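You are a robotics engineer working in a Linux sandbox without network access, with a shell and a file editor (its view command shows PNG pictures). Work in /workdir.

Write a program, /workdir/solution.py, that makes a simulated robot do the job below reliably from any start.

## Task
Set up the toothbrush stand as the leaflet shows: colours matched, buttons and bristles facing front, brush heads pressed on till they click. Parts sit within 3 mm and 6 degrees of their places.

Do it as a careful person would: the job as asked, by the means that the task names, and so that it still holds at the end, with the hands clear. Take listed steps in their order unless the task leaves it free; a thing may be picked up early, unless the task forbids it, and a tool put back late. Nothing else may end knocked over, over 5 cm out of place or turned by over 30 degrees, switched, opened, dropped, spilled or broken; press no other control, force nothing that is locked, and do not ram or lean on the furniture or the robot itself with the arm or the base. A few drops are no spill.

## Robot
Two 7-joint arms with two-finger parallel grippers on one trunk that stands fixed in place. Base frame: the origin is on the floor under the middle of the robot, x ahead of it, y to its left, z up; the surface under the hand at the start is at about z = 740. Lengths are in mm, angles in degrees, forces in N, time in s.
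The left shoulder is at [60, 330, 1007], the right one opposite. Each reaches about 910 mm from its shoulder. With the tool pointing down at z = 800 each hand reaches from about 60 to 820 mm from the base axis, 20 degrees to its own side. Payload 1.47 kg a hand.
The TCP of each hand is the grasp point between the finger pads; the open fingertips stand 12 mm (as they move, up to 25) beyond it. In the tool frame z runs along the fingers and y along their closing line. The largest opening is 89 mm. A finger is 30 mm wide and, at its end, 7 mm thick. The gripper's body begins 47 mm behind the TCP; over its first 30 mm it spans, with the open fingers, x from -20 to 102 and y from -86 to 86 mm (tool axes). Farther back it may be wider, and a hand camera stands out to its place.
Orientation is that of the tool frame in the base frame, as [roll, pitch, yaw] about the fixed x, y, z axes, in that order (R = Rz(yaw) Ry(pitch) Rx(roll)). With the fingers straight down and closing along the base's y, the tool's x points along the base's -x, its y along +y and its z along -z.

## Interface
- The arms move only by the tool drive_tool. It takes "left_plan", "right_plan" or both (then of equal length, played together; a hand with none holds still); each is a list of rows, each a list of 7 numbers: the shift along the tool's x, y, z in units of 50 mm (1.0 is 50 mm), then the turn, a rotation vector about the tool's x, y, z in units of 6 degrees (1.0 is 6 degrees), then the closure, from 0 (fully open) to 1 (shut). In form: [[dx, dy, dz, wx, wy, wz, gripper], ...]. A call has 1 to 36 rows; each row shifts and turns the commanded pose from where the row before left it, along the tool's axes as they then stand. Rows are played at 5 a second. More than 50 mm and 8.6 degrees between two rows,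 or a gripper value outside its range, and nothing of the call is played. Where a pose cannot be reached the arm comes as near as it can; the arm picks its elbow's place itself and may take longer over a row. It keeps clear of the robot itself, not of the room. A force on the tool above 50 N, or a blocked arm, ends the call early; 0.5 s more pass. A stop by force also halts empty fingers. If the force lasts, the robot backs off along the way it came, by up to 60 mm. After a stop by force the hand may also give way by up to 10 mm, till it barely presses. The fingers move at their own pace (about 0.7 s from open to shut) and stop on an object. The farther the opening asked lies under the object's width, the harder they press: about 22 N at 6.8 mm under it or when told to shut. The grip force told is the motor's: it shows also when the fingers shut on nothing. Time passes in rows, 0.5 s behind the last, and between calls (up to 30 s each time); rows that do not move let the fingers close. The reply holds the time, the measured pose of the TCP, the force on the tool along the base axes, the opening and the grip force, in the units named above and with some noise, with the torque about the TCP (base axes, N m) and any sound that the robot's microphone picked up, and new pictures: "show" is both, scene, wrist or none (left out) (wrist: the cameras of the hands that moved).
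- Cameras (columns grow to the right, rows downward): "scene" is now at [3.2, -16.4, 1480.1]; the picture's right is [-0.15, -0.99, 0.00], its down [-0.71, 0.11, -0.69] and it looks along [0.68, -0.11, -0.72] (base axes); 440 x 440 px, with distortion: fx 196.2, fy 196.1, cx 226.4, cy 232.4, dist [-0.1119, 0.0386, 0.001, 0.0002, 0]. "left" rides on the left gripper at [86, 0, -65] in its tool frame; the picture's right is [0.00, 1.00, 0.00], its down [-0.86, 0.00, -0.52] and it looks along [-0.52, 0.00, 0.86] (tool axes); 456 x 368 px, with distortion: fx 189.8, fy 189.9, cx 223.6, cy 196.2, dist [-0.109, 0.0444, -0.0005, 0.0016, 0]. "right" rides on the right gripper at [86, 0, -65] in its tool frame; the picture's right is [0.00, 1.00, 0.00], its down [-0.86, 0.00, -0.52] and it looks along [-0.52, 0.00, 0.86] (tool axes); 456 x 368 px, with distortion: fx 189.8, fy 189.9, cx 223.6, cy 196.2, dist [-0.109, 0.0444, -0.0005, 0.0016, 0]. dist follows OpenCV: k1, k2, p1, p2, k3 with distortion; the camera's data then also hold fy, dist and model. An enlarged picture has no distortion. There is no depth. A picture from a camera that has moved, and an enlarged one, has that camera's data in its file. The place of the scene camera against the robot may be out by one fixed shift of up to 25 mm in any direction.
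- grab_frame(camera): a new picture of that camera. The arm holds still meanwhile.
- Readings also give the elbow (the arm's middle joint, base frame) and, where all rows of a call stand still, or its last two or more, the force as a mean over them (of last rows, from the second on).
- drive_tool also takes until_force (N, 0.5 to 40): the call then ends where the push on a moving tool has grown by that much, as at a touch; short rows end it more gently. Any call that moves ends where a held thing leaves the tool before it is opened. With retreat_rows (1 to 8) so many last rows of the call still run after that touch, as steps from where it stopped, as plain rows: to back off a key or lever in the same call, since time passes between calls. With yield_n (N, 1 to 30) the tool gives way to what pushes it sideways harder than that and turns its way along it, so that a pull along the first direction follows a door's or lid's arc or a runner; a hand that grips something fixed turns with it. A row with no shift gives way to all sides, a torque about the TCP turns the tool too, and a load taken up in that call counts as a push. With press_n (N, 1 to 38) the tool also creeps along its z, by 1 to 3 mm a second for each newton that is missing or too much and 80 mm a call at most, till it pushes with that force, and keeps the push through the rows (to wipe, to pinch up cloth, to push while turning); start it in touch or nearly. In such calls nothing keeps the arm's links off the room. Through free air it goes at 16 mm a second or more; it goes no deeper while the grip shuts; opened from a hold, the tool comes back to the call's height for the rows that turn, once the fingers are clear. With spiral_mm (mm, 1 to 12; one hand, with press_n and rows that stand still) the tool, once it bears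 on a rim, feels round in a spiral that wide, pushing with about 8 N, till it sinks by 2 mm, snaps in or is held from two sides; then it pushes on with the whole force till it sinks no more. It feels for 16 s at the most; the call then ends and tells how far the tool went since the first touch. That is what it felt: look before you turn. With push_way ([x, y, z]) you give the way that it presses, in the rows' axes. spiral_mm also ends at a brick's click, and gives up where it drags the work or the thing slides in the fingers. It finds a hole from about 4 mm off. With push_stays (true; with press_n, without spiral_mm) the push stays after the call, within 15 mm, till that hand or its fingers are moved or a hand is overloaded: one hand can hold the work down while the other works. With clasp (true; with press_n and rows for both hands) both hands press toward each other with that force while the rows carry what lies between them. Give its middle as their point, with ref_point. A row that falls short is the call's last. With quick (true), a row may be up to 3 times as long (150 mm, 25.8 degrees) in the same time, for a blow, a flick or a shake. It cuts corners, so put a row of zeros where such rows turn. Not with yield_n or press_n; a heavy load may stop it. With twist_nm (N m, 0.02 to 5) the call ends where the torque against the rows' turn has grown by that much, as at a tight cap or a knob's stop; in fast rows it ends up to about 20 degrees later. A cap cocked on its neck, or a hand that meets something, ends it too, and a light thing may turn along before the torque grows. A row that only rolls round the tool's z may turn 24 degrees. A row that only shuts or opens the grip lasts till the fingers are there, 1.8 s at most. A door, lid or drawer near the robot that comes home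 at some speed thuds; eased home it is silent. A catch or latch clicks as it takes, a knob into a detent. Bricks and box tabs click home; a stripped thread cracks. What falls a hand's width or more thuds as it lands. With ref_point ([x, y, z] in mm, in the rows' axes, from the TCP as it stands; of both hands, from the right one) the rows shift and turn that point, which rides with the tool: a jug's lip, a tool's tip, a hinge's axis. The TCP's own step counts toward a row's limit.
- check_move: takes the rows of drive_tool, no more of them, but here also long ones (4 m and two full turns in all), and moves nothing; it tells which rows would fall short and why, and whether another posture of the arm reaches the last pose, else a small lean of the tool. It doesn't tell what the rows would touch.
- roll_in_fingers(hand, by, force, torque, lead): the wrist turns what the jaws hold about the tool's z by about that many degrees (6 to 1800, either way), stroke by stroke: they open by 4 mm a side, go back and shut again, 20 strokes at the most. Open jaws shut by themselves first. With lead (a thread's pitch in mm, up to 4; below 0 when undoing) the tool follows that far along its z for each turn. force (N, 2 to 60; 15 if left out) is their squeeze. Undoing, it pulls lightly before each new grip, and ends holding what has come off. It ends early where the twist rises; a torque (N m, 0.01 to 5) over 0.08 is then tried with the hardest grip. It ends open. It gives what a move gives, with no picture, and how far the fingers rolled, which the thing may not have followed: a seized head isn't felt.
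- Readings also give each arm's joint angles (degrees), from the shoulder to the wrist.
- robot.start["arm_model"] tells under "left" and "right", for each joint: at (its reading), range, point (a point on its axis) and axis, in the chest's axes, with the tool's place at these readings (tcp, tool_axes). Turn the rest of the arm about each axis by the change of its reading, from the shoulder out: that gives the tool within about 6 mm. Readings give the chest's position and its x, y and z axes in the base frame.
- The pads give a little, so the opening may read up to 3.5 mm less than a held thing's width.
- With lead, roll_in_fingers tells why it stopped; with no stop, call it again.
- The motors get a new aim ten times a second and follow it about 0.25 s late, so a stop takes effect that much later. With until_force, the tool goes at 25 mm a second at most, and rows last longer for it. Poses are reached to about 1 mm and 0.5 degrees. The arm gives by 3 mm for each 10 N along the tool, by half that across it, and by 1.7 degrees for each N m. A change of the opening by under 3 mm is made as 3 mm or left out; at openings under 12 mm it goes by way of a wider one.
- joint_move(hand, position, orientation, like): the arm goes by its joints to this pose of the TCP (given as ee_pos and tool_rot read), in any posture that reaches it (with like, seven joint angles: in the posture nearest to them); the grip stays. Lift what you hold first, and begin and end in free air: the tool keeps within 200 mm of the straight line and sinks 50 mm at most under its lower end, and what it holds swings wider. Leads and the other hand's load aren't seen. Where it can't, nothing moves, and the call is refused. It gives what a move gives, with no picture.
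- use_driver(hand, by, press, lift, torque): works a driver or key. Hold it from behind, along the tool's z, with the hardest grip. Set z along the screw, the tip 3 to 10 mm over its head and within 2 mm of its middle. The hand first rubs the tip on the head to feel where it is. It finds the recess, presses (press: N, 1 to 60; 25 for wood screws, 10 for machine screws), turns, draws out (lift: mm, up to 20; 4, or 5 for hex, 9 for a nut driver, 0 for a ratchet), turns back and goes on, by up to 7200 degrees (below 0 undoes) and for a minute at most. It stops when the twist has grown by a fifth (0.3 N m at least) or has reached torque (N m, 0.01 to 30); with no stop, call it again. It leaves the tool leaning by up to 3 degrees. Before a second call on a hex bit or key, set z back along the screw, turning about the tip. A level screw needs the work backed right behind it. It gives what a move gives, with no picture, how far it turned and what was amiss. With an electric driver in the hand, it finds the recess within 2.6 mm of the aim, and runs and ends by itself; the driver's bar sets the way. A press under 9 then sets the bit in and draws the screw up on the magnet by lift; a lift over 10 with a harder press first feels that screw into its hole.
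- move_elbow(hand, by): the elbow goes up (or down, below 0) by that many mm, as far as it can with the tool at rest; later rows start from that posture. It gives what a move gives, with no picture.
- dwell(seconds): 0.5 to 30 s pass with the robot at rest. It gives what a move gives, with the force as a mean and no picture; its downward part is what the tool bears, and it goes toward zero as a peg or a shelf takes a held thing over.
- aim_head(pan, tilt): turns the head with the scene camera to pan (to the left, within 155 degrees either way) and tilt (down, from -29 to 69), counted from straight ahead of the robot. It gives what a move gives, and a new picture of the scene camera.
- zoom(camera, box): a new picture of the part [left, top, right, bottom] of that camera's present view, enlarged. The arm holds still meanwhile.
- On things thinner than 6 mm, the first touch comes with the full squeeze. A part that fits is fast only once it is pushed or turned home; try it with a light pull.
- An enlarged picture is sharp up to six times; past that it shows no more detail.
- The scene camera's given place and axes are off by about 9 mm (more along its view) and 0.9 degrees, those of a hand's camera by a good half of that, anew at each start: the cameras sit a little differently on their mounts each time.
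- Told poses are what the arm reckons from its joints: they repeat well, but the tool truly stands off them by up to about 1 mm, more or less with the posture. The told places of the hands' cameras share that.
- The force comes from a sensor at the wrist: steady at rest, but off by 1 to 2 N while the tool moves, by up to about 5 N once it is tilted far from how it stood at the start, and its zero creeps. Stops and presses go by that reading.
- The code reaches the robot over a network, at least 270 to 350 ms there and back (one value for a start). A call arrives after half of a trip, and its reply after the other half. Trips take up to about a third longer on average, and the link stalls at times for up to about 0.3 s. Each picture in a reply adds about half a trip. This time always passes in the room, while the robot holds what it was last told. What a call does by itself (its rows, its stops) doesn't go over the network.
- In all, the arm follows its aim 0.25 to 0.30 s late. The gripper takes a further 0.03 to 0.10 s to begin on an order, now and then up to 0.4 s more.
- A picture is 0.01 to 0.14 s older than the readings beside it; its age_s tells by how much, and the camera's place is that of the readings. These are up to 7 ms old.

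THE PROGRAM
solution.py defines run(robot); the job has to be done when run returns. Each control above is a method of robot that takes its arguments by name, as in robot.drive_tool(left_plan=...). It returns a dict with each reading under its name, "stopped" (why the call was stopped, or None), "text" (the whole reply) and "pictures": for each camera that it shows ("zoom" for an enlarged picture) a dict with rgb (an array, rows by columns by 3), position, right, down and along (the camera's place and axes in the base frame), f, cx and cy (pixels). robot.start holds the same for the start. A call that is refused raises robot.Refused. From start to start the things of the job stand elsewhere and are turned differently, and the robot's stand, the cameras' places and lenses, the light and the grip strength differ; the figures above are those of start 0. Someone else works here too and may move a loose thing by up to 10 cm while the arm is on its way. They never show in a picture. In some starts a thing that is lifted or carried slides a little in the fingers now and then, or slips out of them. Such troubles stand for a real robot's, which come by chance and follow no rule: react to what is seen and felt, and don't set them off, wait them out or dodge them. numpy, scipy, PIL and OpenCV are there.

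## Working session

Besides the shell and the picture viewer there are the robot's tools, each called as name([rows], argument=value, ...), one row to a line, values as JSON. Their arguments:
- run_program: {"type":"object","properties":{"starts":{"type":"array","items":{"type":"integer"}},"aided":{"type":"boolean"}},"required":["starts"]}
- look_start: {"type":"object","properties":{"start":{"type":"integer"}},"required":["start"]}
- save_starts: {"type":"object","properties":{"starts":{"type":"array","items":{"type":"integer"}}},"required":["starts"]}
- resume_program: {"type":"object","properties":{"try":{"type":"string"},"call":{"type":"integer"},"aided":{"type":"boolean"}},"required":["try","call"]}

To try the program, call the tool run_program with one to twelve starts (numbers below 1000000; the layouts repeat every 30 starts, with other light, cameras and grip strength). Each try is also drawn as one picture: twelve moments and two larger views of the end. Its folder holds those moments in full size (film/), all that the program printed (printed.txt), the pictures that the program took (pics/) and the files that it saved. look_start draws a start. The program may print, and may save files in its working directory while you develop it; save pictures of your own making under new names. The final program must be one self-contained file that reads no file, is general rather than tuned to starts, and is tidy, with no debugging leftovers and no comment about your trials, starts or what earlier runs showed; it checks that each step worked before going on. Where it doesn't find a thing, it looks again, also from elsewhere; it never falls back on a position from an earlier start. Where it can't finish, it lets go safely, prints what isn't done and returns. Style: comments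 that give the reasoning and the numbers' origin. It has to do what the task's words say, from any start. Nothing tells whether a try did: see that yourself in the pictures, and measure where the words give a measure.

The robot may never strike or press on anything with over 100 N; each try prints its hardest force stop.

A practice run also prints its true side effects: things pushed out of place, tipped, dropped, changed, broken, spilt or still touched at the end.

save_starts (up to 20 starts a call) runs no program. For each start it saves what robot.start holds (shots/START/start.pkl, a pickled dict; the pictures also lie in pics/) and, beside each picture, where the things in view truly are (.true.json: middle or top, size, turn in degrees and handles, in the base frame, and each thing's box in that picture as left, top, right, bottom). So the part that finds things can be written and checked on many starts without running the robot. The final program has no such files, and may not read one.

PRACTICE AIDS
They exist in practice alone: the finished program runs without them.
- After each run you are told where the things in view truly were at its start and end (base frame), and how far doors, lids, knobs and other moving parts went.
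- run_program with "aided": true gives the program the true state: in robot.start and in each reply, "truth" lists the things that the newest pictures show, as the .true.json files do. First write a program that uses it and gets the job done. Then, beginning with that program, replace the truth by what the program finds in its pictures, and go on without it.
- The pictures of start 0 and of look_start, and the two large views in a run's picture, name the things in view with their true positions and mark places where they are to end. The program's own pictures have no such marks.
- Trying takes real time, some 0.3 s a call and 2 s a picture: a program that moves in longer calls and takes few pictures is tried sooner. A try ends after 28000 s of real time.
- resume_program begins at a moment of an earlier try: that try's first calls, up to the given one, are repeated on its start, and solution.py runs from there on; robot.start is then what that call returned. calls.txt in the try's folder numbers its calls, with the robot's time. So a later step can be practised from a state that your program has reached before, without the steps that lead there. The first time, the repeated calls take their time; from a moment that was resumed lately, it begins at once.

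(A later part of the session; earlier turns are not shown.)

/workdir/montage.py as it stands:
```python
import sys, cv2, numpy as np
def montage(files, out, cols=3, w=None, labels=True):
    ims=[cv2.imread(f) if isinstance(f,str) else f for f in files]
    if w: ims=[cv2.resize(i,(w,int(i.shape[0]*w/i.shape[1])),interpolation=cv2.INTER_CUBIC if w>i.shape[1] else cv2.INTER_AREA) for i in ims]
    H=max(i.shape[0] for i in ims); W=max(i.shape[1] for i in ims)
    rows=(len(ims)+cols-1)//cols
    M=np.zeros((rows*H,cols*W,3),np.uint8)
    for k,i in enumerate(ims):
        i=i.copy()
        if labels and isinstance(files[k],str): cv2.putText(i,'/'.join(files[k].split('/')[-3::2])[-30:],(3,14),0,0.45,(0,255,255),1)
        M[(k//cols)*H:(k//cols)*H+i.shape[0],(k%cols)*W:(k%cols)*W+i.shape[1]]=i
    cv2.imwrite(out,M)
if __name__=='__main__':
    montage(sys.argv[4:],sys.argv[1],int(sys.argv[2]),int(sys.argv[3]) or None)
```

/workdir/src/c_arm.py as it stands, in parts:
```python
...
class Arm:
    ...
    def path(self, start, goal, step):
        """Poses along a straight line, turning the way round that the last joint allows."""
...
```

View /workdir/tmp/m004.png

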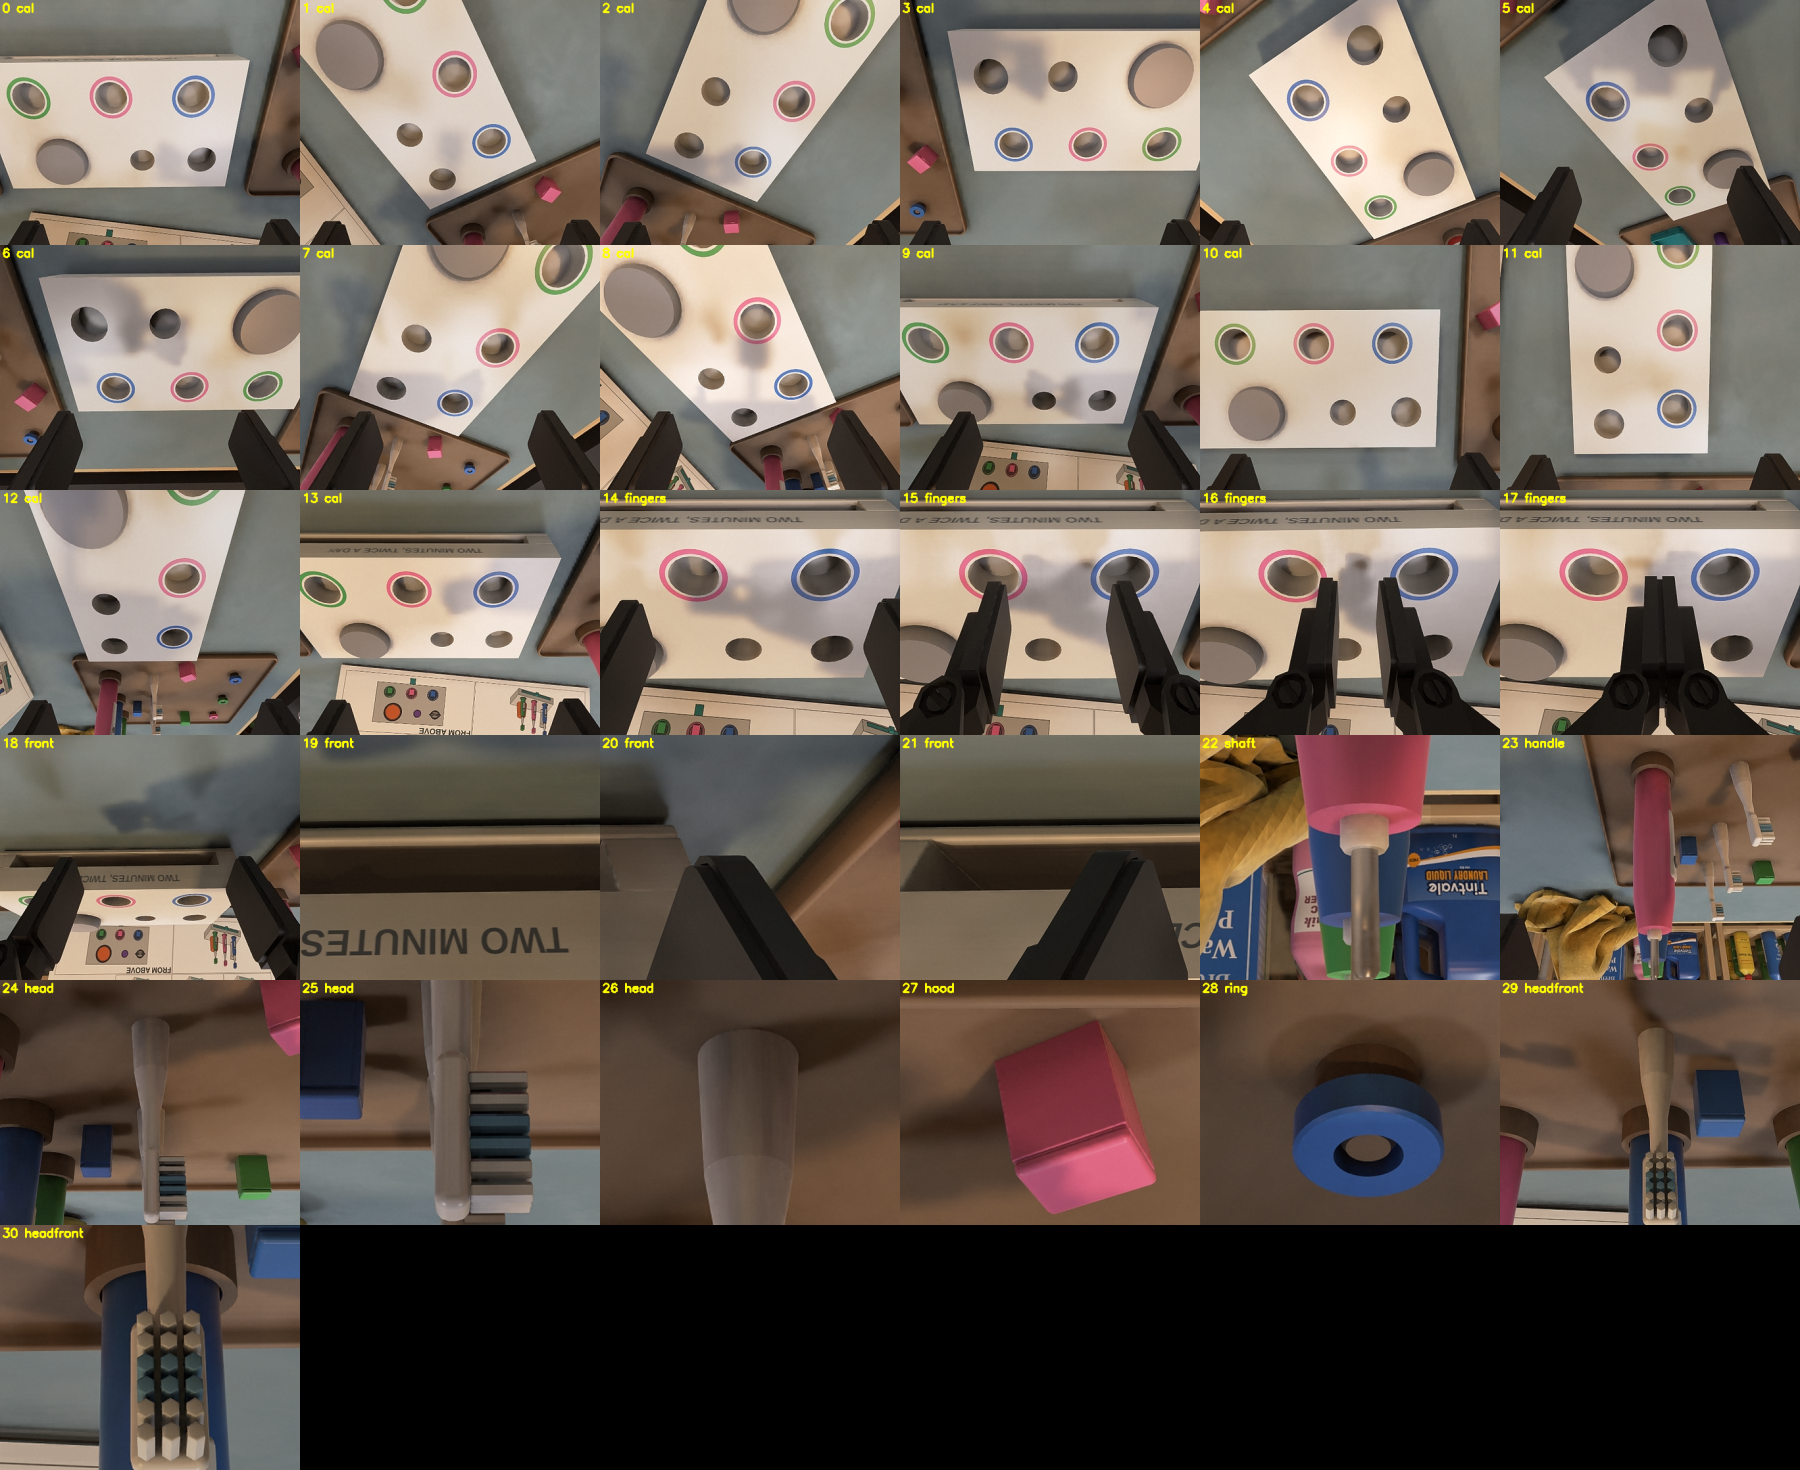

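View /workdir/tmp/m005.png

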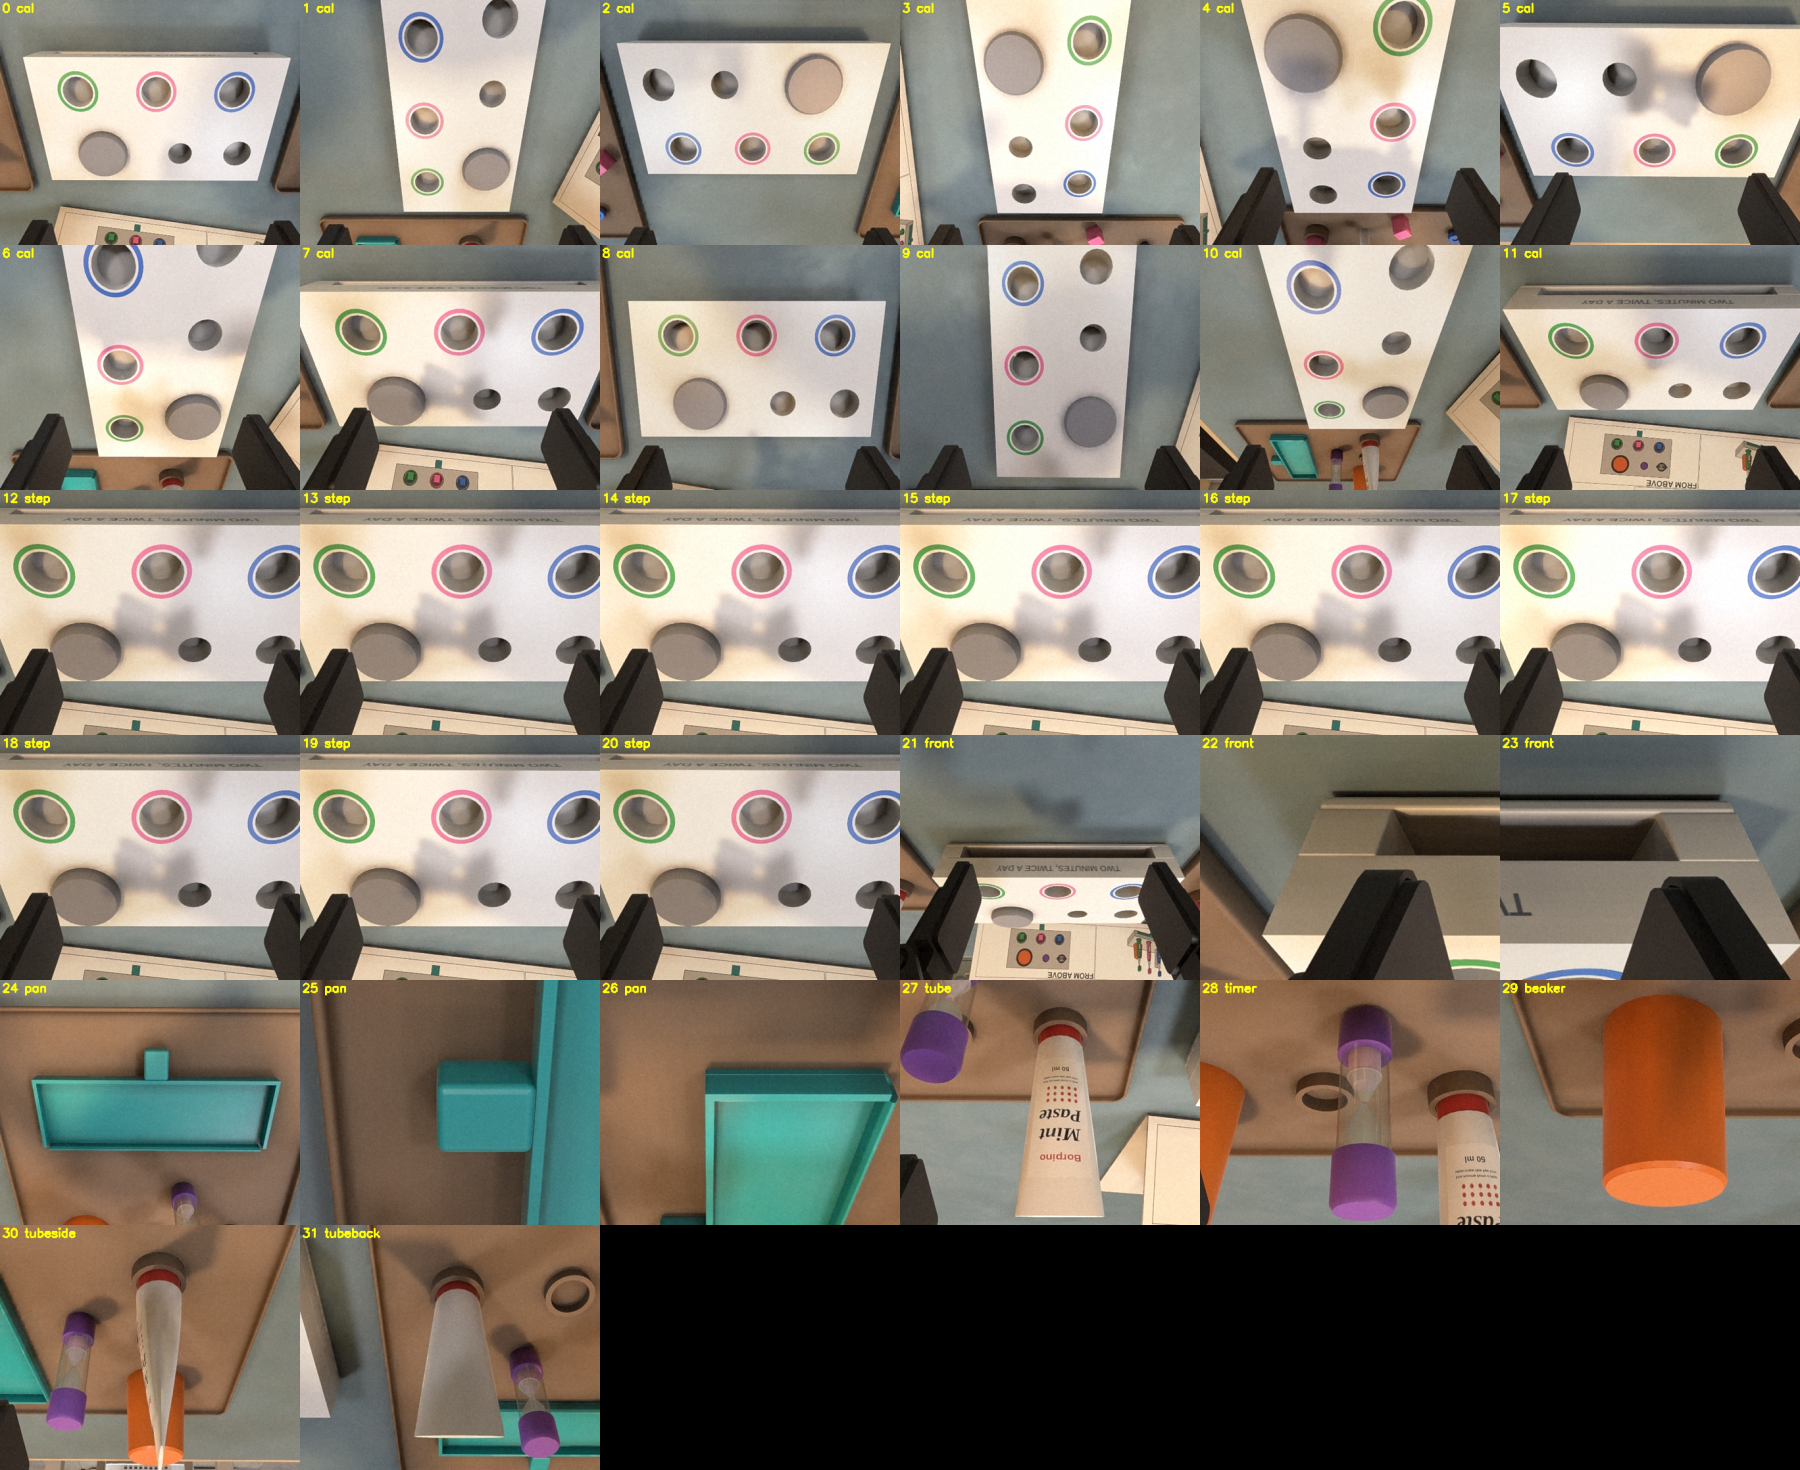

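View /workdir/tmp/m006.png

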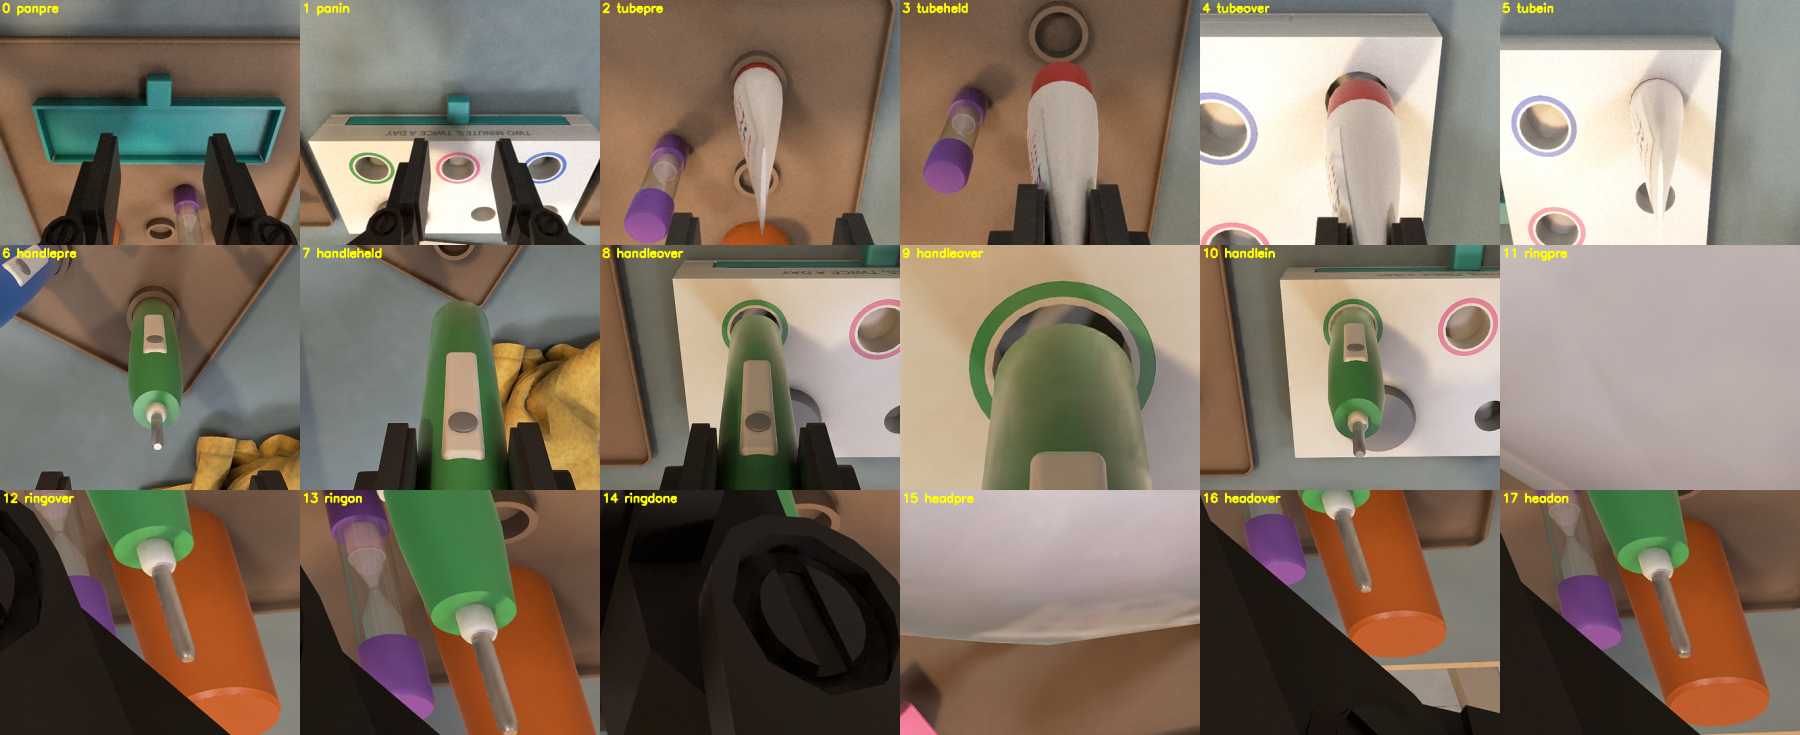

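View /workdir/tmp/m007.png

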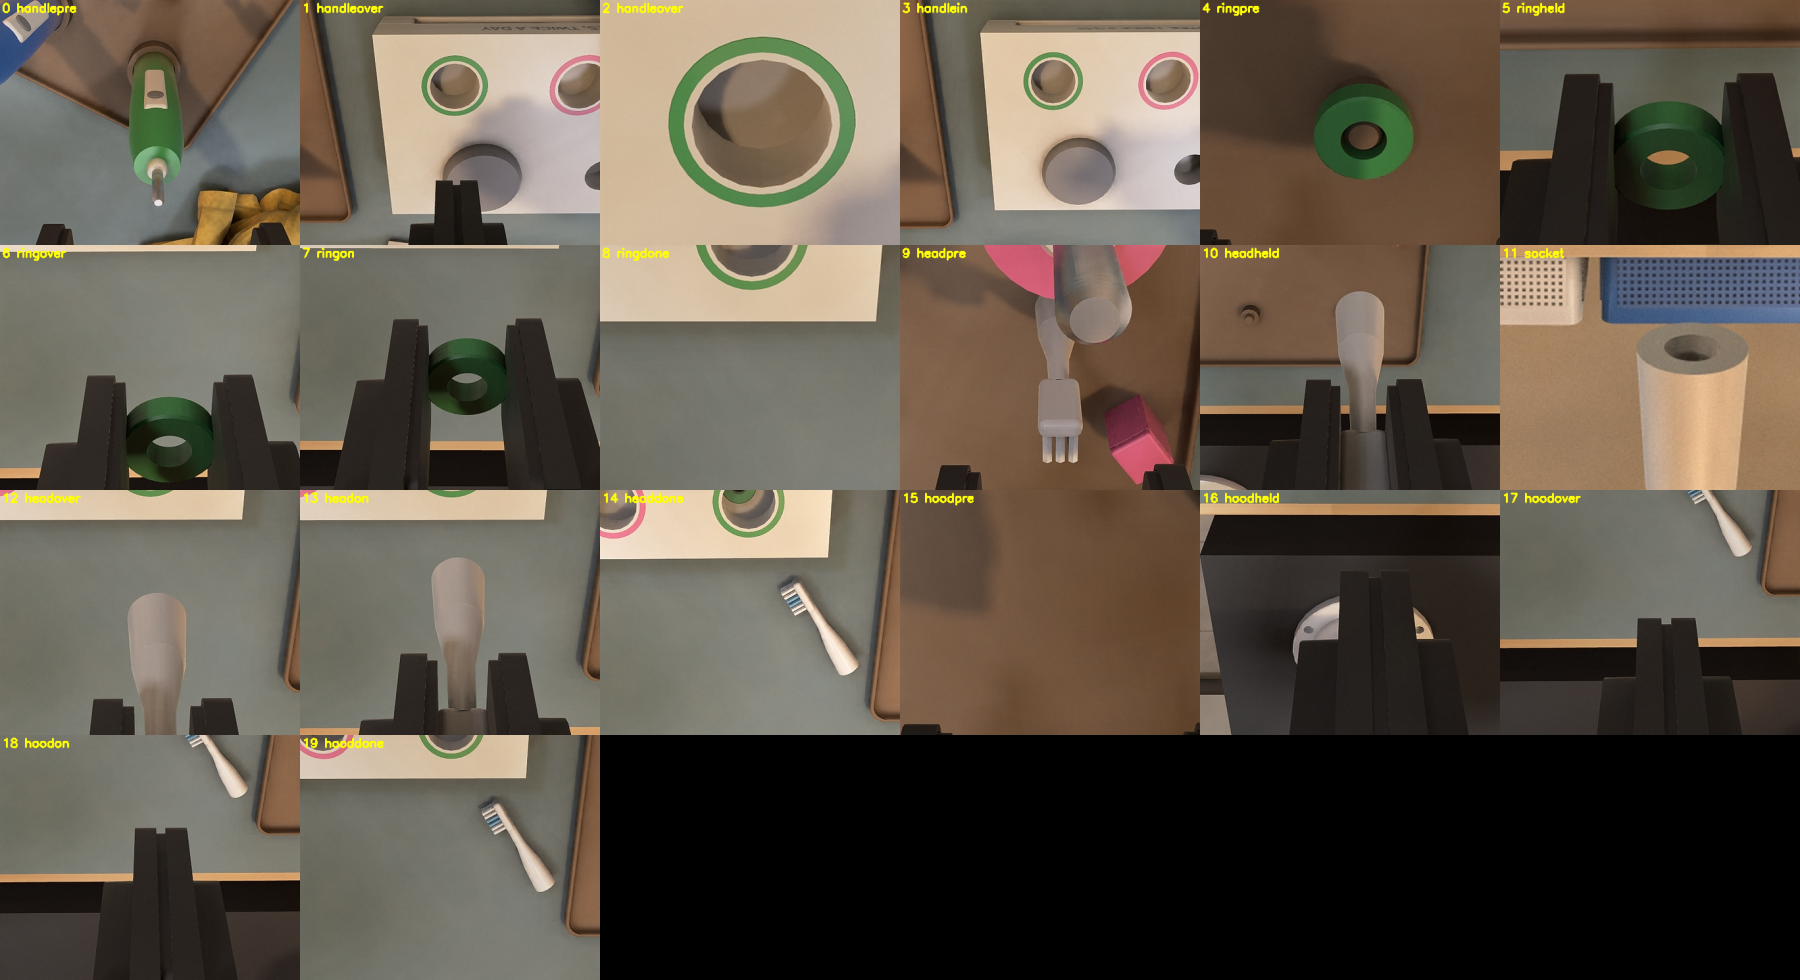

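```bash
cd /workdir && python3 - <<'E'
import pickle,json
s=pickle.load(open('shots/4/start.pkl','rb'))
print([k for k in s])
for h in ('left','right'):
    m=s['arm_model'][h]
    print(h, m if not isinstance(m,dict) else '')
    if isinstance(m,dict):
        for k,v in m.items():
            if isinstance(v,list) and isinstance(v[0],dict):
                for j in v: print('  ',j)
            else: print(' ',k,v)
E
cat runs/008_start4/printed.txt | head -40; grep -n " to " runs/007_start4/printed.txt | cut -c1-220 | head -50
```

```text
['stopped', 'text', 't', 'left_ee_pos', 'left_tool_rot', 'left_force', 'left_torque', 'left_gripper_width', 'left_grip_force', 'left_joint angles', 'left_elbow', 'right_ee_pos', 'right_tool_rot', 'right_force', 'right_torque', 'right_gripper_width', 'right_grip_force', 'right_joint angles', 'right_elbow', 'chest position', 'chest axes', 'head pan, tilt', 'pictures', 'arm_model']
left 
  at [112.72, -48.07, -82.28, 98.55, -47.52, 89.86, -145.61]
  range [[-175.0, 175.0], [-116.0, 118.0], [-175.0, 175.0], [-3.0, 181.0], [-175.0, 175.0], [-95.0, 178.0], [-175.0, 175.0]]
  point [[60.0, 330.0, 0.0], [60.0, 330.0, 0.0], [144.2, 531.1, 195.8], [190.4, 506.6, 201.0], [505.7, 361.2, 253.2], [505.7, 361.2, 253.2], [568.7, 318.4, 156.4]]
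  axis [[0.0, 0.0, -1.0], [0.9224, -0.3863, 0.0], [-0.2874, -0.6862, -0.6682], [0.3797, 0.5589, -0.7372], [-0.8268, 0.5624, 0.0005], [0.5624, 0.8268, 0.0004], [-0.0019, 0.0008, 1.0]]
  slides [False, False, False, False, False, False, False]
  tcp [569.0, 318.3, 6.6]
  tool_axes [[-1.0, -0.0029, -0.0019], [-0.0029, 1.0, -0.0008], [0.0019, -0.0008, -1.0]]
right 
  at [81.23, -28.57, -48.88, 122.95, -21.65, 77.67, -139.15]
  range [[-175.0, 175.0], [-116.0, 118.0], [-175.0, 175.0], [-3.0, 181.0], [-175.0, 175.0], [-95.0, 178.0], [-175.0, 175.0]]
  point [[60.0, -330.0, 0.0], [60.0, -330.0, 0.0], [38.6, -468.5, 257.3], [82.3, -444.6, 273.8], [365.6, -237.0, 271.0], [365.6, -237.0, 271.0], [423.0, -187.3, 174.0]]
  axis [[0.0, 0.0, 1.0], [-0.9883, 0.1525, 0.0], [-0.073, -0.4727, 0.8782], [-0.5491, 0.7541, 0.3603], [0.7384, 0.6397, -0.2136], [-0.6548, 0.7558, -0.0001], [0.0, -0.0001, -1.0]]
  slides [False, False, False, False, False, False, False]
  tcp [423.0, -187.3, 24.2]
  tool_axes [[-1.0, -0.0009, 0.0], [-0.0009, 1.0, -0.0001], [0.0, -0.0001, -1.0]]
pic (373, 456, 3) 178.5 225.3 197.6
(373, 456, 3)
(373, 456, 3)
arrive [ 0.8 -1.  -0.4] [175.3 -46.5 -97.3  85.1 -46.   88.   76.8] 546.7634991562699 229.289153328819
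1.5 0 x [-0.3 -0.2 -0.3  0.4  0.5  0.2  0.4] y [-0.2  0.1  0.  -0.3 -0.4 -0.4 -0.3] z [ 0.  -0.4 -0.1 -0.5  0.  -0.2  0.1]
1.5 0.7 x [ 0.2  0.2  0.1 -0.4  0.4  0.   0.1] y [-0.1 -0.5  0.8 -0.8  0.8 -0.3 -0.1] z [ 0.4 -0.6  0.   0.5 -0.6 -0.2  0.3]
3 0 x [0.4 0.4 0.5 0.6 0.3 0.3 0.2] y [ 0.3  0.   0.  -0.3 -0.5 -0.6 -0.4] z [ 0.1 -0.4  0.8  0.3 -0.2 -0.2  0.2]
3 0.7 x [ 0.3  0.5 -0.6  0.1  0.1  0.2 -0.1] y [ 0.1  0.1 -0.1 -0.2 -0.1  0.   0.6] z [-0.1 -0.5  0.5  0.4  0.   0.4 -0.4]
arrive [ 0.2 -0.5  0.2] [171.6 -51.4 -98.7  81.9 -64.5  83.5  71.1] 550.7235827490587 219.17795953381102
1.5 0 x [ 0.1  0.3  0.2  0.3 -0.2 -0.1  0. ] y [0.2 0.6 0.5 0.5 0.2 0.3 0.4] z [0.2 0.5 0.6 0.3 0.3 0.4 0.8]
1.5 0.7 x [ 0.2  0.1  0.1 -0.1 -0.1 -0.2 -0.2] y [-0.1  0.3  0.1  0.  -0.1 -0.1  0.2] z [ 0.4 -0.1 -0.1 -0.1 -0.1  0.7 -0.3]
3 0 x [ 0.4  0.  -0.4 -0.4 -0.3 -1.2 -0.8] y [ 0.4  0.  -0.3 -0.2 -0.3 -0.2  0. ] z [-0.3  0.1 -0.3 -0.5 -0.8 -0.7 -1.3]
3 0.7 x [ 0.   0.  -0.4  0.9 -0.4 -0.4  0. ] y [-0.6  0.3  0.3  0.1 -0.4 -0.4  0.5] z [-0.3  0.7 -0.6  0.3  0.1 -0.3 -0.2]
arrive [-0.1 -0.5  1. ] [150.5 -72.3 -72.  106.6 -67.6 101.5 -98. ] 461.6128672720609 37.568592028827496
1.5 0 x [-0.3  0.  -0.5 -0.2 -0.3 -0.5 -0.3] y [ 0.1  0.1  0.  -0.2 -0.1 -0.2  0. ] z [-0.6  0.  -0.2 -0.1 -0.3 -0.3  0.3]
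1.5 0.7 x [ 0.7 -0.2 -0.3 -0.4  0.6 -0.2 -0.1] y [-0.1  0.6 -0.2 -0.5  0.   0.1  0.1] z [ 0.2 -0.5 -0.1  0.7 -0.6 -0.1  0.4]
3 0 x [ 0.  -0.3  0.1 -0.1  0.   0.4  0.6] y [-0.2 -0.1 -0.3 -0.1 -0.1  0.1  0.1] z [ 0.3  0.1 -0.3 -0.3 -0.4 -0.4 -0.5]
3 0.7 x [-0.1  0.   0.   0.3  0.2  0.1  0. ] y [-0.2  0.2 -0.2  0.1  0.  -0.3 -0.3] z [-0.1 -0.6  0.2 -0.2  0.4  0.1  0. ]
arrive [-7.5 11.1 -1.3] [ 175.6  -62.8  -91.6   80.   -76.5   89.6 -104.3] 566.2345425369381 42.40676635785135
1.5 0 x [-5.4 -5.5 -5.5 -5.7 -5.7 -5.4 -5.6] y [9.1 8.9 9.2 9.  8.8 8.8 8.9] z [-4.5 -5.  -4.4 -4.3 -4.9 -4.6 -3.9]
1.5 0.7 x [-4.1 -4.1 -4.1 -4.1 -3.1 -2.1 -2. ] y [10.2 10.2 10.2 10.2 10.1 10.1 10. ] z [1.6 3.  4.5 6.  6.5 8.1 8.4]
3 0 x [-1.9 -1.9 -1.9 -1.6 -2.  -2.9 -2.8] y [7.4 7.3 7.1 7.  7.1 7.  7.2] z [-3.7 -4.1 -4.4 -4.6 -4.6 -4.7 -4.6]
3 0.7 x [0.3 3.7 4.9 5.2 6.  4.7 5. ] y [8.8 9.3 9.9 9.1 8.7 7.3 7.6] z [2.1 3.3 6.  3.8 4.6 3.8 4.3]
1:left to [ 350.  400. 1050.] err [ 0.  -0.3 -0.1] [-0.1 -0.5  0.2] F [0.3, 0.1, -0.3] w 88.7 J [67.1, -67.2, -44.0, 131.0, -41.6, 103.8, -145.5] 
2:right to [ 350. -450. 1050.] err [ 0.2  1.1 -0.1] [-0.  -0.   0.1] F [-0.1, 0.1, -0.1] w 88.7 J [55.0, -60.6, -45.8, 129.2, -39.3, 99.2, -159.4] 
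3:left to [515. 335. 950.] err [-0.6  0.7 -0.8] [ 0.16  0.32 -0.1 ] F [-0.1, 0.4, -0.4] w 48.8 J [96.3, -44.4, -79.9, 118.4, -45.1, 76.9, -116.6] 
5:left to [515. 335. 858.] err [-0.2 -2.   0.5] [ 0.1  -0.17 -0.1 ] F [-0.1, 0.3, 0.3] w 48.8 J [101.3, -46.6, -92.3, 125.3, -53.3, 65.1, -112.8] 
8:left to [ 515.  335. 1030.] err [  0.2  -0.4 -77.6] [-0.  -0.  -0.2] F [-0.2, 0.0, -0.2] w 0.0 J [95.9, -43.5, -79.7, 118.4, -44.2, 76.3, -117.2] stopped in row 4 (left hand): the held thing left the tool; the commande
9:refused [107.38079149 187.28498761 338.03636016 370.89137517] 370.8913751748441 is not a number from 0 to 368
10:left to [ 425.7 -108.2 1030. ] err [0.4 0.1 0. ] [0.3 0.  0. ] F [0.4, 0.3, 0.3] w 0.0 J [74.0, 21.2, -30.3, 82.0, 10.5, 79.8, -136.4] 
11:left to [ 425.7 -108.2  905. ] err [-0.3 -0.9  0.8] [-0.3  0.1  0. ] F [-0.2, -0.2, 0.0] w 0.0 J [74.5, 25.0, -28.9, 97.6, 13.8, 60.8, -138.9] 
14:left to [ 425.7 -108.2  899. ] err [-0.6  0.  -0.2] [ 0.2  0.1 -0. ] F [-0.2, 0.1, -0.1] w 0.0 J [74.4, 25.5, -28.7, 98.0, 13.7, 60.2, -138.8] 
15:left to [ 425.7 -108.2  897. ] err [ 0.2 -0.4  0.4] [-0.2 -0.2 -0. ] F [-0.1, -0.5, 0.1] w 0.0 J [74.5, 25.3, -28.6, 98.6, 13.7, 59.3, -138.8] 
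16:left to [ 425.7 -108.2  865. ] err [ 0.5 -0.1 -1.3] [-0.1 -0.2 -0. ] F [0.0, 0.0, -0.2] w 0.0 J [73.4, 27.8, -27.0, 100.6, 14.9, 55.0, -139.6] 
21:left to [ 425.7 -108.2  980. ] err [-1.1 -0.3  0.2] [ 0.  -0.2 -0. ] F [0.4, 0.2, -0.9] w 44.8 J [74.5, 21.2, -29.4, 90.2, 10.6, 71.3, -136.6] 
23:left to [ 370.   80. 1000.] err [-0.2  0.2  0.3] [ 0.4 -0.3 -0.1] F [0.1, 0.6, -0.7] w 44.8 J [76.1, -18.1, -33.0, 126.7, -10.9, 69.1, -41.8] 
24:left to [315. 255. 980.] err [-0.8 -0.2 -0.8] [-0.5  0.1  0.2] F [0.3, 0.0, -0.3] w 35.5 J [42.3, -46.2, -20.9, 150.3, -15.0, 74.3, 31.8] 
25:left to [315. 255. 820.] err [-0.3  0.8  1.3] [ 0.3  0.2 -0.1] F [0.2, 0.1, -0.2] w 35.5 J [41.7, -28.2, -29.9, 167.4, -21.9, 39.9, 32.0] 
27:left to [315.  255.  776.5] err [ 1.  -0.4 -0.9] [ 0.2  0.1 -0.1] F [0.0, 0.0, -0.2] w 35.5 J [43.9, -15.5, -32.9, 169.2, -20.3, 25.5, 30.3] 
30:left to [315. 255. 860.] err [-0.9  0.1  0.1] [-0.2  0.1 -0.1] F [0.2, -0.1, -0.4] w 17.3 J [41.4, -36.5, -27.7, 164.9, -20.8, 50.2, 32.1] 
32:left to [ 315.  255. 1000.] err [ 0.  -0.4 -0.1] [-0.2  0.1 -0.1] F [0.1, -0.2, -0.4] w 17.3 J [43.4, -46.3, -20.4, 146.9, -14.7, 77.9, 32.0] 
33:left to [ 425.7 -108.2 1000. ] err [2.5 1.9 0.6] [ 0.1 -0.4  0.1] F [0.4, -0.2, -0.2] w 17.3 J [58.3, 18.9, -10.1, 87.3, 3.0, 73.8, 48.1] 
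34:left to [ 425.7 -108.2  937.2] err [-1.2 -0.9 -0.6] [-0.2  0.2  0.1] F [0.0, 0.2, -0.2] w 17.3 J [57.9, 20.9, -9.1, 95.1, 3.9, 64.3, 47.8] 
36:left to [ 425.7 -108.2  905.2] err [ 1.5 -0.8 -0.6] [0.4 0.2 0.1] F [0.2, 0.1, -0.1] w 17.3 J [57.6, 23.3, -8.8, 97.0, 3.9, 60.5, 47.7] 
41:left to [ 425.7 -108.2 1000. ] err [-0.7  0.1  0.6] [-0.   0.1  0.2] F [0.3, 0.3, -0.5] w 34.8 J [57.1, 18.9, -8.5, 87.2, 2.9, 74.2, 48.5] 
43:left to [ 445.  175. 1000.] err [ 0.2 -0.1 -1. ] [-0.1  0.1  0.1] F [-0.1, 0.0, -0.1] w 30.8 J [46.1, -12.5, -22.3, 123.9, -4.9, 67.8, 26.2] 
44:left to [445. 175. 870.] err [0.6 0.2 0. ] [ 0.2 -0.  -0.3] F [0.0, -0.1, -0.2] w 30.8 J [44.7, -2.4, -22.7, 136.7, -1.5, 45.6, 22.7] 
46:left to [445. 175. 817.] err [ 0.3 -0.3  0.4] [ 0.1 -0.1  0.2] F [0.0, 0.1, 0.0] w 30.8 J [44.0, 4.7, -22.0, 139.5, 2.8, 36.1, 20.0] 
49:left to [ 445.  175. 1020.] err [-0.3 -0.1  0.1] [ 0.1 -0.1  0.2] F [0.1, 0.1, -0.3] w 10.8 J [46.1, -13.2, -21.8, 121.0, -5.3, 71.2, 26.7] 
51:left to [ 445.  100. 1100.] err [-0.1  0.2 -0.1] [ 0.   0.1 -0.3] F [-0.2, -0.2, -0.4] w 10.8 J [48.9, -5.8, -16.9, 101.2, -1.6, 84.4, 31.9] 
52:right to [ 445.  -60. 1000.] err [0.5 0.  0.1] [-0.2  0.  -0.1] F [-0.1, -0.3, 0.1] w 88.7 J [62.6, -1.0, -27.3, 112.4, -0.6, 68.5, -54.4] 
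53:right to [ 445. -120. 1000.] err [ 0.1 -0.4 -0.4] [ 0.  0. -0.] F [0.2, 0.0, 0.0] w 88.7 J [59.3, -8.1, -29.2, 119.2, -4.2, 67.9, 32.0] 
54:right to [ 445.  -60. 1000.] err [ 0.   0.3 -0.3] [ 0.   0.1 -0.2] F [0.1, 0.0, -0.1] w 88.7 J [55.3, -1.0, -20.1, 112.5, -0.3, 68.5, 125.5] 
55:right to [445.   0. 990.] err [-1.  -0.6  0. ] [-0.1  -0.03  0.11] F [0.0, 0.4, 0.2] w 88.7 J [61.0, -2.1, -41.3, 135.3, 87.1, 61.3, 50.2] 
57:right to [ 445. -150. 1000.] err [ 1.2 -0.6 -0.3] [ 0.4 -0.3 -0. ] F [0.0, 0.2, 0.2] w 88.7 J [46.1, -10.5, -19.8, 122.2, -3.6, 67.3, 117.9] 
58:right to [ 400. -350. 1050.] err [0.2 0.5 0.2] [-0.04 -0.14  0.2 ] F [-0.1, 0.2, 0.2] w 88.7 J [57.1, -41.8, -43.2, 127.4, -27.3, 86.0, -6.2] 
59:right to [ 350. -450. 1050.] err [0.4 1.1 0.7] [-0.3  0.2  0. ] F [0.0, -0.1, -0.1] w 88.7 J [78.9, -82.1, -43.6, 125.7, -52.3, 120.5, -141.6] 
60:left to [ 445.  100. 1020.] err [0.1 0.  0.3] [-0.1  0.  -0.3] F [-0.2, 0.3, 0.3] w 10.8 J [47.8, -5.9, -16.2, 114.4, -1.6, 71.3, 31.9] 
61:left to [ 425.7 -108.2 1020. ] err [ 1.  -0.6 -0.5] [-0.1 -0.   0.2] F [0.1, 0.0, -0.5] w 10.8 J [58.1, 19.0, -9.9, 84.1, 3.4, 77.1, 48.1] 
62:left to [ 425.7 -108.2  984.7] err [0.  1.  0.4] [-0.2 -0.   0.2] F [-0.1, 0.1, -0.3] w 10.8 J [58.0, 19.0, -9.5, 89.8, 3.4, 71.3, 48.1] 
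64:left to [ 425.7 -108.2  978.7] err [ 0.2 -0.9 -0.1] [0.3 0.  0.2] F [-0.1, 0.1, -0.4] w 10.8 J [58.1, 19.8, -9.4, 89.7, 3.1, 71.1, 48.4] 
65:left to [ 425.7 -108.2  976.7] err [ 0.3  0.5 -0.2] [-0.1  0.  -0.3] F [0.0, -0.1, -0.3] w 10.8 J [57.9, 19.4, -9.3, 90.7, 3.4, 70.2, 47.6] 
67:left to [ 425.7 -108.2  973.7] err [ 0.2 -0.8  0.5] [-0.1  0.  -0.3] F [0.0, 0.0, -0.2] w 10.8 J [57.9, 19.6, -9.3, 90.7, 3.4, 69.9, 47.6] 
69:left to [ 425.7 -108.2  970.7] err [ 0.   0.7 -0.6] [-0.1 -0.   0.2] F [0.0, 0.0, -0.3] w 10.8 J [57.9, 19.5, -9.3, 91.6, 3.4, 69.2, 48.0] 
71:left to [ 425.7 -108.2  967.7] err [-0.1 -0.3  0.3] [0.4 0.  0.2] F [0.0, 0.0, -0.4] w 10.8 J [58.0, 20.0, -9.3, 91.2, 3.1, 69.4, 48.3] 
73:left to [ 425.7 -108.2  964.7] err [ 0.  -0.2  0. ] [-0.2  0.  -0.3] F [0.0, 0.1, -0.2] w 10.8 J [57.8, 19.7, -9.2, 92.2, 3.4, 68.3, 47.6] 
75:left to [ 425.7 -108.2  961.7] err [-0.2  1.  -0.1] [-0.1 -0.   0.2] F [-0.1, 0.1, -0.3] w 10.8 J [57.8, 19.7, -9.2, 92.7, 3.5, 67.8, 48.0] 
77:left to [ 425.7 -108.2  958.7] err [0.2 0.1 0.5] [-0.1 -0.   0.2] F [-0.1, 0.2, -0.4] w 10.8 J [57.8, 19.9, -9.2, 92.8, 3.5, 67.5, 48.1] 
79:left to [ 425.7 -108.2  955.7] err [-1.  -0.7 -0.4] [ 0.4 -0.  -0.3] F [-0.2, 0.1, -0.2] w 10.8 J [58.0, 20.3, -9.1, 92.7, 3.1, 67.5, 47.9] 
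81:left to [ 425.7 -108.2  952.7] err [ 0.7  0.5 -0.1] [-0.2 -0.   0.2] F [-0.2, 0.0, -0.3] w 10.8 J [57.7, 20.1, -9.1, 93.5, 3.5, 66.5, 47.9] 
86:left to [ 425.7 -108.2 1040. ] err [-0.6  0.8 -0.8] [ 0.1 -0.2 -0.2] F [-0.3, 0.2, -1.3] w 34.8 J [57.1, 18.6, -8.6, 81.4, 2.6, 80.1, 48.3] 
88:left to [ 377.  335. 1040.] err [-1.2 -0.7  0. ] [ 0.   0.1 -0.2] F [0.0, 0.3, -0.5] w 34.8 J [39.0, -38.1, -29.5, 133.4, -17.9, 81.4, 17.6] 
89:left to [377. 335. 830.] err [ 0.  -0.3  0.4] [0.1 0.4 0.3] F [0.1, 0.7, -0.3] w 34.8 J [40.6, -20.4, -44.1, 157.3, -22.2, 40.2, 16.1] 
```

```bash
cd /workdir && python3 - <<'E'
import json,glob,numpy as np
for n in range(15):
    T={}
    for c in ('scene','left','right'):
        d=json.load(open(f'shots/{n}/pics/000_{c}.true.json'))
        if n==0 and c=='scene': print(json.dumps(d)[:700])
        items=d if isinstance(d,list) else d.get('things',d)
        for t in items:
            p=t.get('middle') or t.get('top')
            T[(t['name'],tuple(np.round(p)))]=t
    print(n,' '.join(f"{k[0].split()[-1][:4]}({k[1][0]:.0f},{k[1][1]:.0f}|{t.get('turn',t.get('turn_deg',0)):.0f})" for k,t in sorted(T.items())))
E
```

```text
{"time_s": 0.0, "things": [{"name": "toothbrush handle", "centre": [674.0, 262.0, 821.0], "size": [27.0, 27.0, 154.0], "yaw": -114.0, "tilt": 0, "foot_top_z": [744.0, 898.0], "box": [143, 221, 152, 239]}, {"name": "name ring", "centre": [475.0, 178.0, 754.0], "size": [17.0, 17.0, 5.0], "yaw": -89.0, "tilt": 0, "foot_top_z": [751.0, 756.0]}, {"name": "bristle hood", "centre": [509.0, 267.0, 756.0], "size": [16.0, 19.0, 25.0], "yaw": 112.0, "tilt": 0, "foot_top_z": [744.0, 769.0], "box": [143, 260, 148, 268]}, {"name": "toothbrush handle", "centre": [675.0, 182.0, 821.0], "size": [27.0, 27.0, 154.0], "yaw": -74.0, "tilt":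 0, "foot_top_z": [744.0, 898.0], "box": [158, 213, 169, 236]}, {"name": AttributeError: 'NoneType' object has no attribute 'rint'

The above exception was the direct cause of the following exception:

Traceback (most recent call last):
  File "<stdin>", line 10, in <module>
TypeError: loop of ufunc does not support argument 0 of type NoneType which has no callable rint method
```

```bash
cd /workdir && cat > dev/truth.py <<'E'
import json,numpy as np
def truth(n):
    T={}
    for c in ('scene','left','right'):
        for t in json.load(open(f'/workdir/shots/{n}/pics/000_{c}.true.json'))['things']:
            if 'centre' in t: T[(t['name'],tuple(t['centre']))]=t
    return [t for k,t in sorted(T.items())]
E
python3 - <<'E'
import sys; sys.path.insert(0,'dev')
from truth import truth
for n in range(15):
    print(n,' '.join(f"{t['name'].split()[-1][:4]}({t['centre'][0]:.0f},{t['centre'][1]:.0f}|{(t['yaw']+270)%360-180:.0f})" for t in truth(n)))
E
python3 - <<'E'
from montage import montage
montage([f'shots/{n}/pics/000_scene.png' for n in range(15)],'tmp/sc.png',5,400)
E
```

```text
0 hood(509,267|-158) hood(535,339|1) hood(565,157|-169) head(601,341|1) head(602,261|1) head(603,181|1) pan(484,-325|0) tube(637,-288|-54) ring(473,338|1) ring(474,258|1) ring(475,178|1) beak(635,-395|0) time(575,-256|6) hand(673,342|31) hand(674,262|-24) hand(675,182|16)
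1 hood(421,331|5) hood(438,278|-56) hood(460,172|141) head(487,336|5) head(493,256|5) head(500,177|5) pan(357,-338|7) tube(464,-236|153) ring(359,326|5) ring(366,246|5) ring(372,166|5) beak(515,-391|7) time(465,-329|-79) hand(559,342|35) hand(565,262|-20) hand(572,183|20)
2 hood(439,340|-1) hood(465,167|77) hood(471,224|166) head(503,179|-1) head(504,259|-1) head(505,339|-1) pan(373,-317|-3) tube(477,-242|-41) ring(375,181|-1) ring(376,261|-1) ring(377,341|-1) beak(520,-395|-3) time(449,-355|153) hand(575,178|14) hand(576,258|-26) hand(577,338|29)
3 hood(377,325|0) hood(377,485|0) hood(400,433|141) head(443,325|0) head(443,405|0) head(443,485|0) pan(334,-175|0) tube(485,-95|0) ring(315,325|0) ring(315,405|0) ring(315,485|0) beak(485,-245|0) time(409,-195|-22) hand(515,325|15) hand(515,405|-25) hand(515,485|30)
4 hood(377,335|0) hood(396,144|35) hood(476,282|88) head(443,175|0) head(443,255|0) head(443,335|0) pan(334,-325|0) tube(485,-245|0) ring(315,175|0) ring(315,255|0) ring(315,335|0) beak(485,-395|0) time(425,-297|-118) hand(515,175|15) hand(515,255|-25) hand(515,335|30)
5 hood(477,275|0) hood(477,435|0) hood(478,395|-157) head(543,275|0) head(543,355|0) head(543,435|0) pan(424,-234|7) tube(564,-137|7) ring(415,275|0) ring(415,355|0) ring(415,435|0) beak(558,-270|-174) time(503,-211|-172) hand(615,275|15) hand(615,355|-25) hand(615,435|30)
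6 hood(477,435|0) hood(491,274|-41) hood(540,399|-166) head(543,275|0) head(543,355|0) head(543,435|0) pan(430,-214|-6) tube(589,-152|-6) ring(415,275|0) ring(415,355|0) ring(415,435|0) beak(523,-283|107) time(524,-166|-173) hand(615,275|15) hand(615,355|-25) hand(615,435|30)
7 hood(427,485|0) hood(502,363|12) hood(524,293|147) head(493,325|0) head(493,405|0) head(493,485|0) pan(382,-178|1) tube(532,-96|1) ring(365,325|0) ring(365,405|0) ring(365,485|0) beak(534,-246|1) time(533,-171|1) hand(565,325|15) hand(565,405|-25) hand(565,485|30)
8 hood(427,225|0) hood(427,385|0) hood(500,265|76) head(493,225|0) head(493,305|0) head(493,385|0) pan(360,-272|-3) tube(537,-227|-118) ring(365,225|0) ring(365,305|0) ring(365,385|0) beak(449,-319|77) time(469,-236|-161) hand(565,225|15) hand(565,305|-25) hand(565,385|30)
9 hood(427,385|0) hood(437,270|156) hood(447,204|-81) head(493,225|0) head(493,305|0) head(493,385|0) pan(384,-275|0) tube(504,-201|74) ring(365,225|0) ring(365,305|0) ring(365,385|0) beak(478,-275|170) time(535,-270|0) hand(565,225|15) hand(565,305|-25) hand(565,385|30)
10 hood(477,125|0) hood(477,285|0) hood(541,165|22) head(543,125|0) head(543,205|0) head(543,285|0) pan(400,-373|3) tube(509,-284|-44) ring(415,125|0) ring(415,205|0) ring(415,285|0) beak(555,-435|3) time(481,-366|120) hand(615,125|15) hand(615,205|-25) hand(615,285|30)
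11 hood(359,371|132) hood(377,435|0) hood(400,268|149) head(443,275|0) head(443,355|0) head(443,435|0) pan(310,-218|-4) tube(412,-147|-27) ring(315,275|0) ring(315,355|0) ring(315,435|0) beak(401,-289|26) time(461,-224|-4) hand(515,275|15) hand(515,355|-25) hand(515,435|30)
12 hood(394,338|-145) hood(427,385|0) hood(452,218|-64) head(493,225|0) head(493,305|0) head(493,385|0) pan(377,-264|-4) tube(541,-237|167) ring(365,225|0) ring(365,305|0) ring(365,385|0) beak(523,-344|-4) time(463,-285|102) hand(565,225|15) hand(565,305|-25) hand(565,385|30)
13 hood(477,175|0) hood(477,335|0) hood(505,252|79) head(543,175|0) head(543,255|0) head(543,335|0) pan(434,-325|0) tube(596,-292|-166) ring(415,175|0) ring(415,255|0) ring(415,335|0) beak(520,-274|2) time(553,-393|36) hand(615,175|15) hand(615,255|-25) hand(615,335|30)
14 hood(427,275|0) hood(427,435|0) hood(430,328|-134) head(493,275|0) head(493,355|0) head(493,435|0) pan(364,-212|-6) tube(523,-149|-6) ring(365,275|0) ring(365,355|0) ring(365,435|0) beak(480,-287|-136) time(475,-161|-94) hand(565,275|15) hand(565,355|-25) hand(565,435|30)
```

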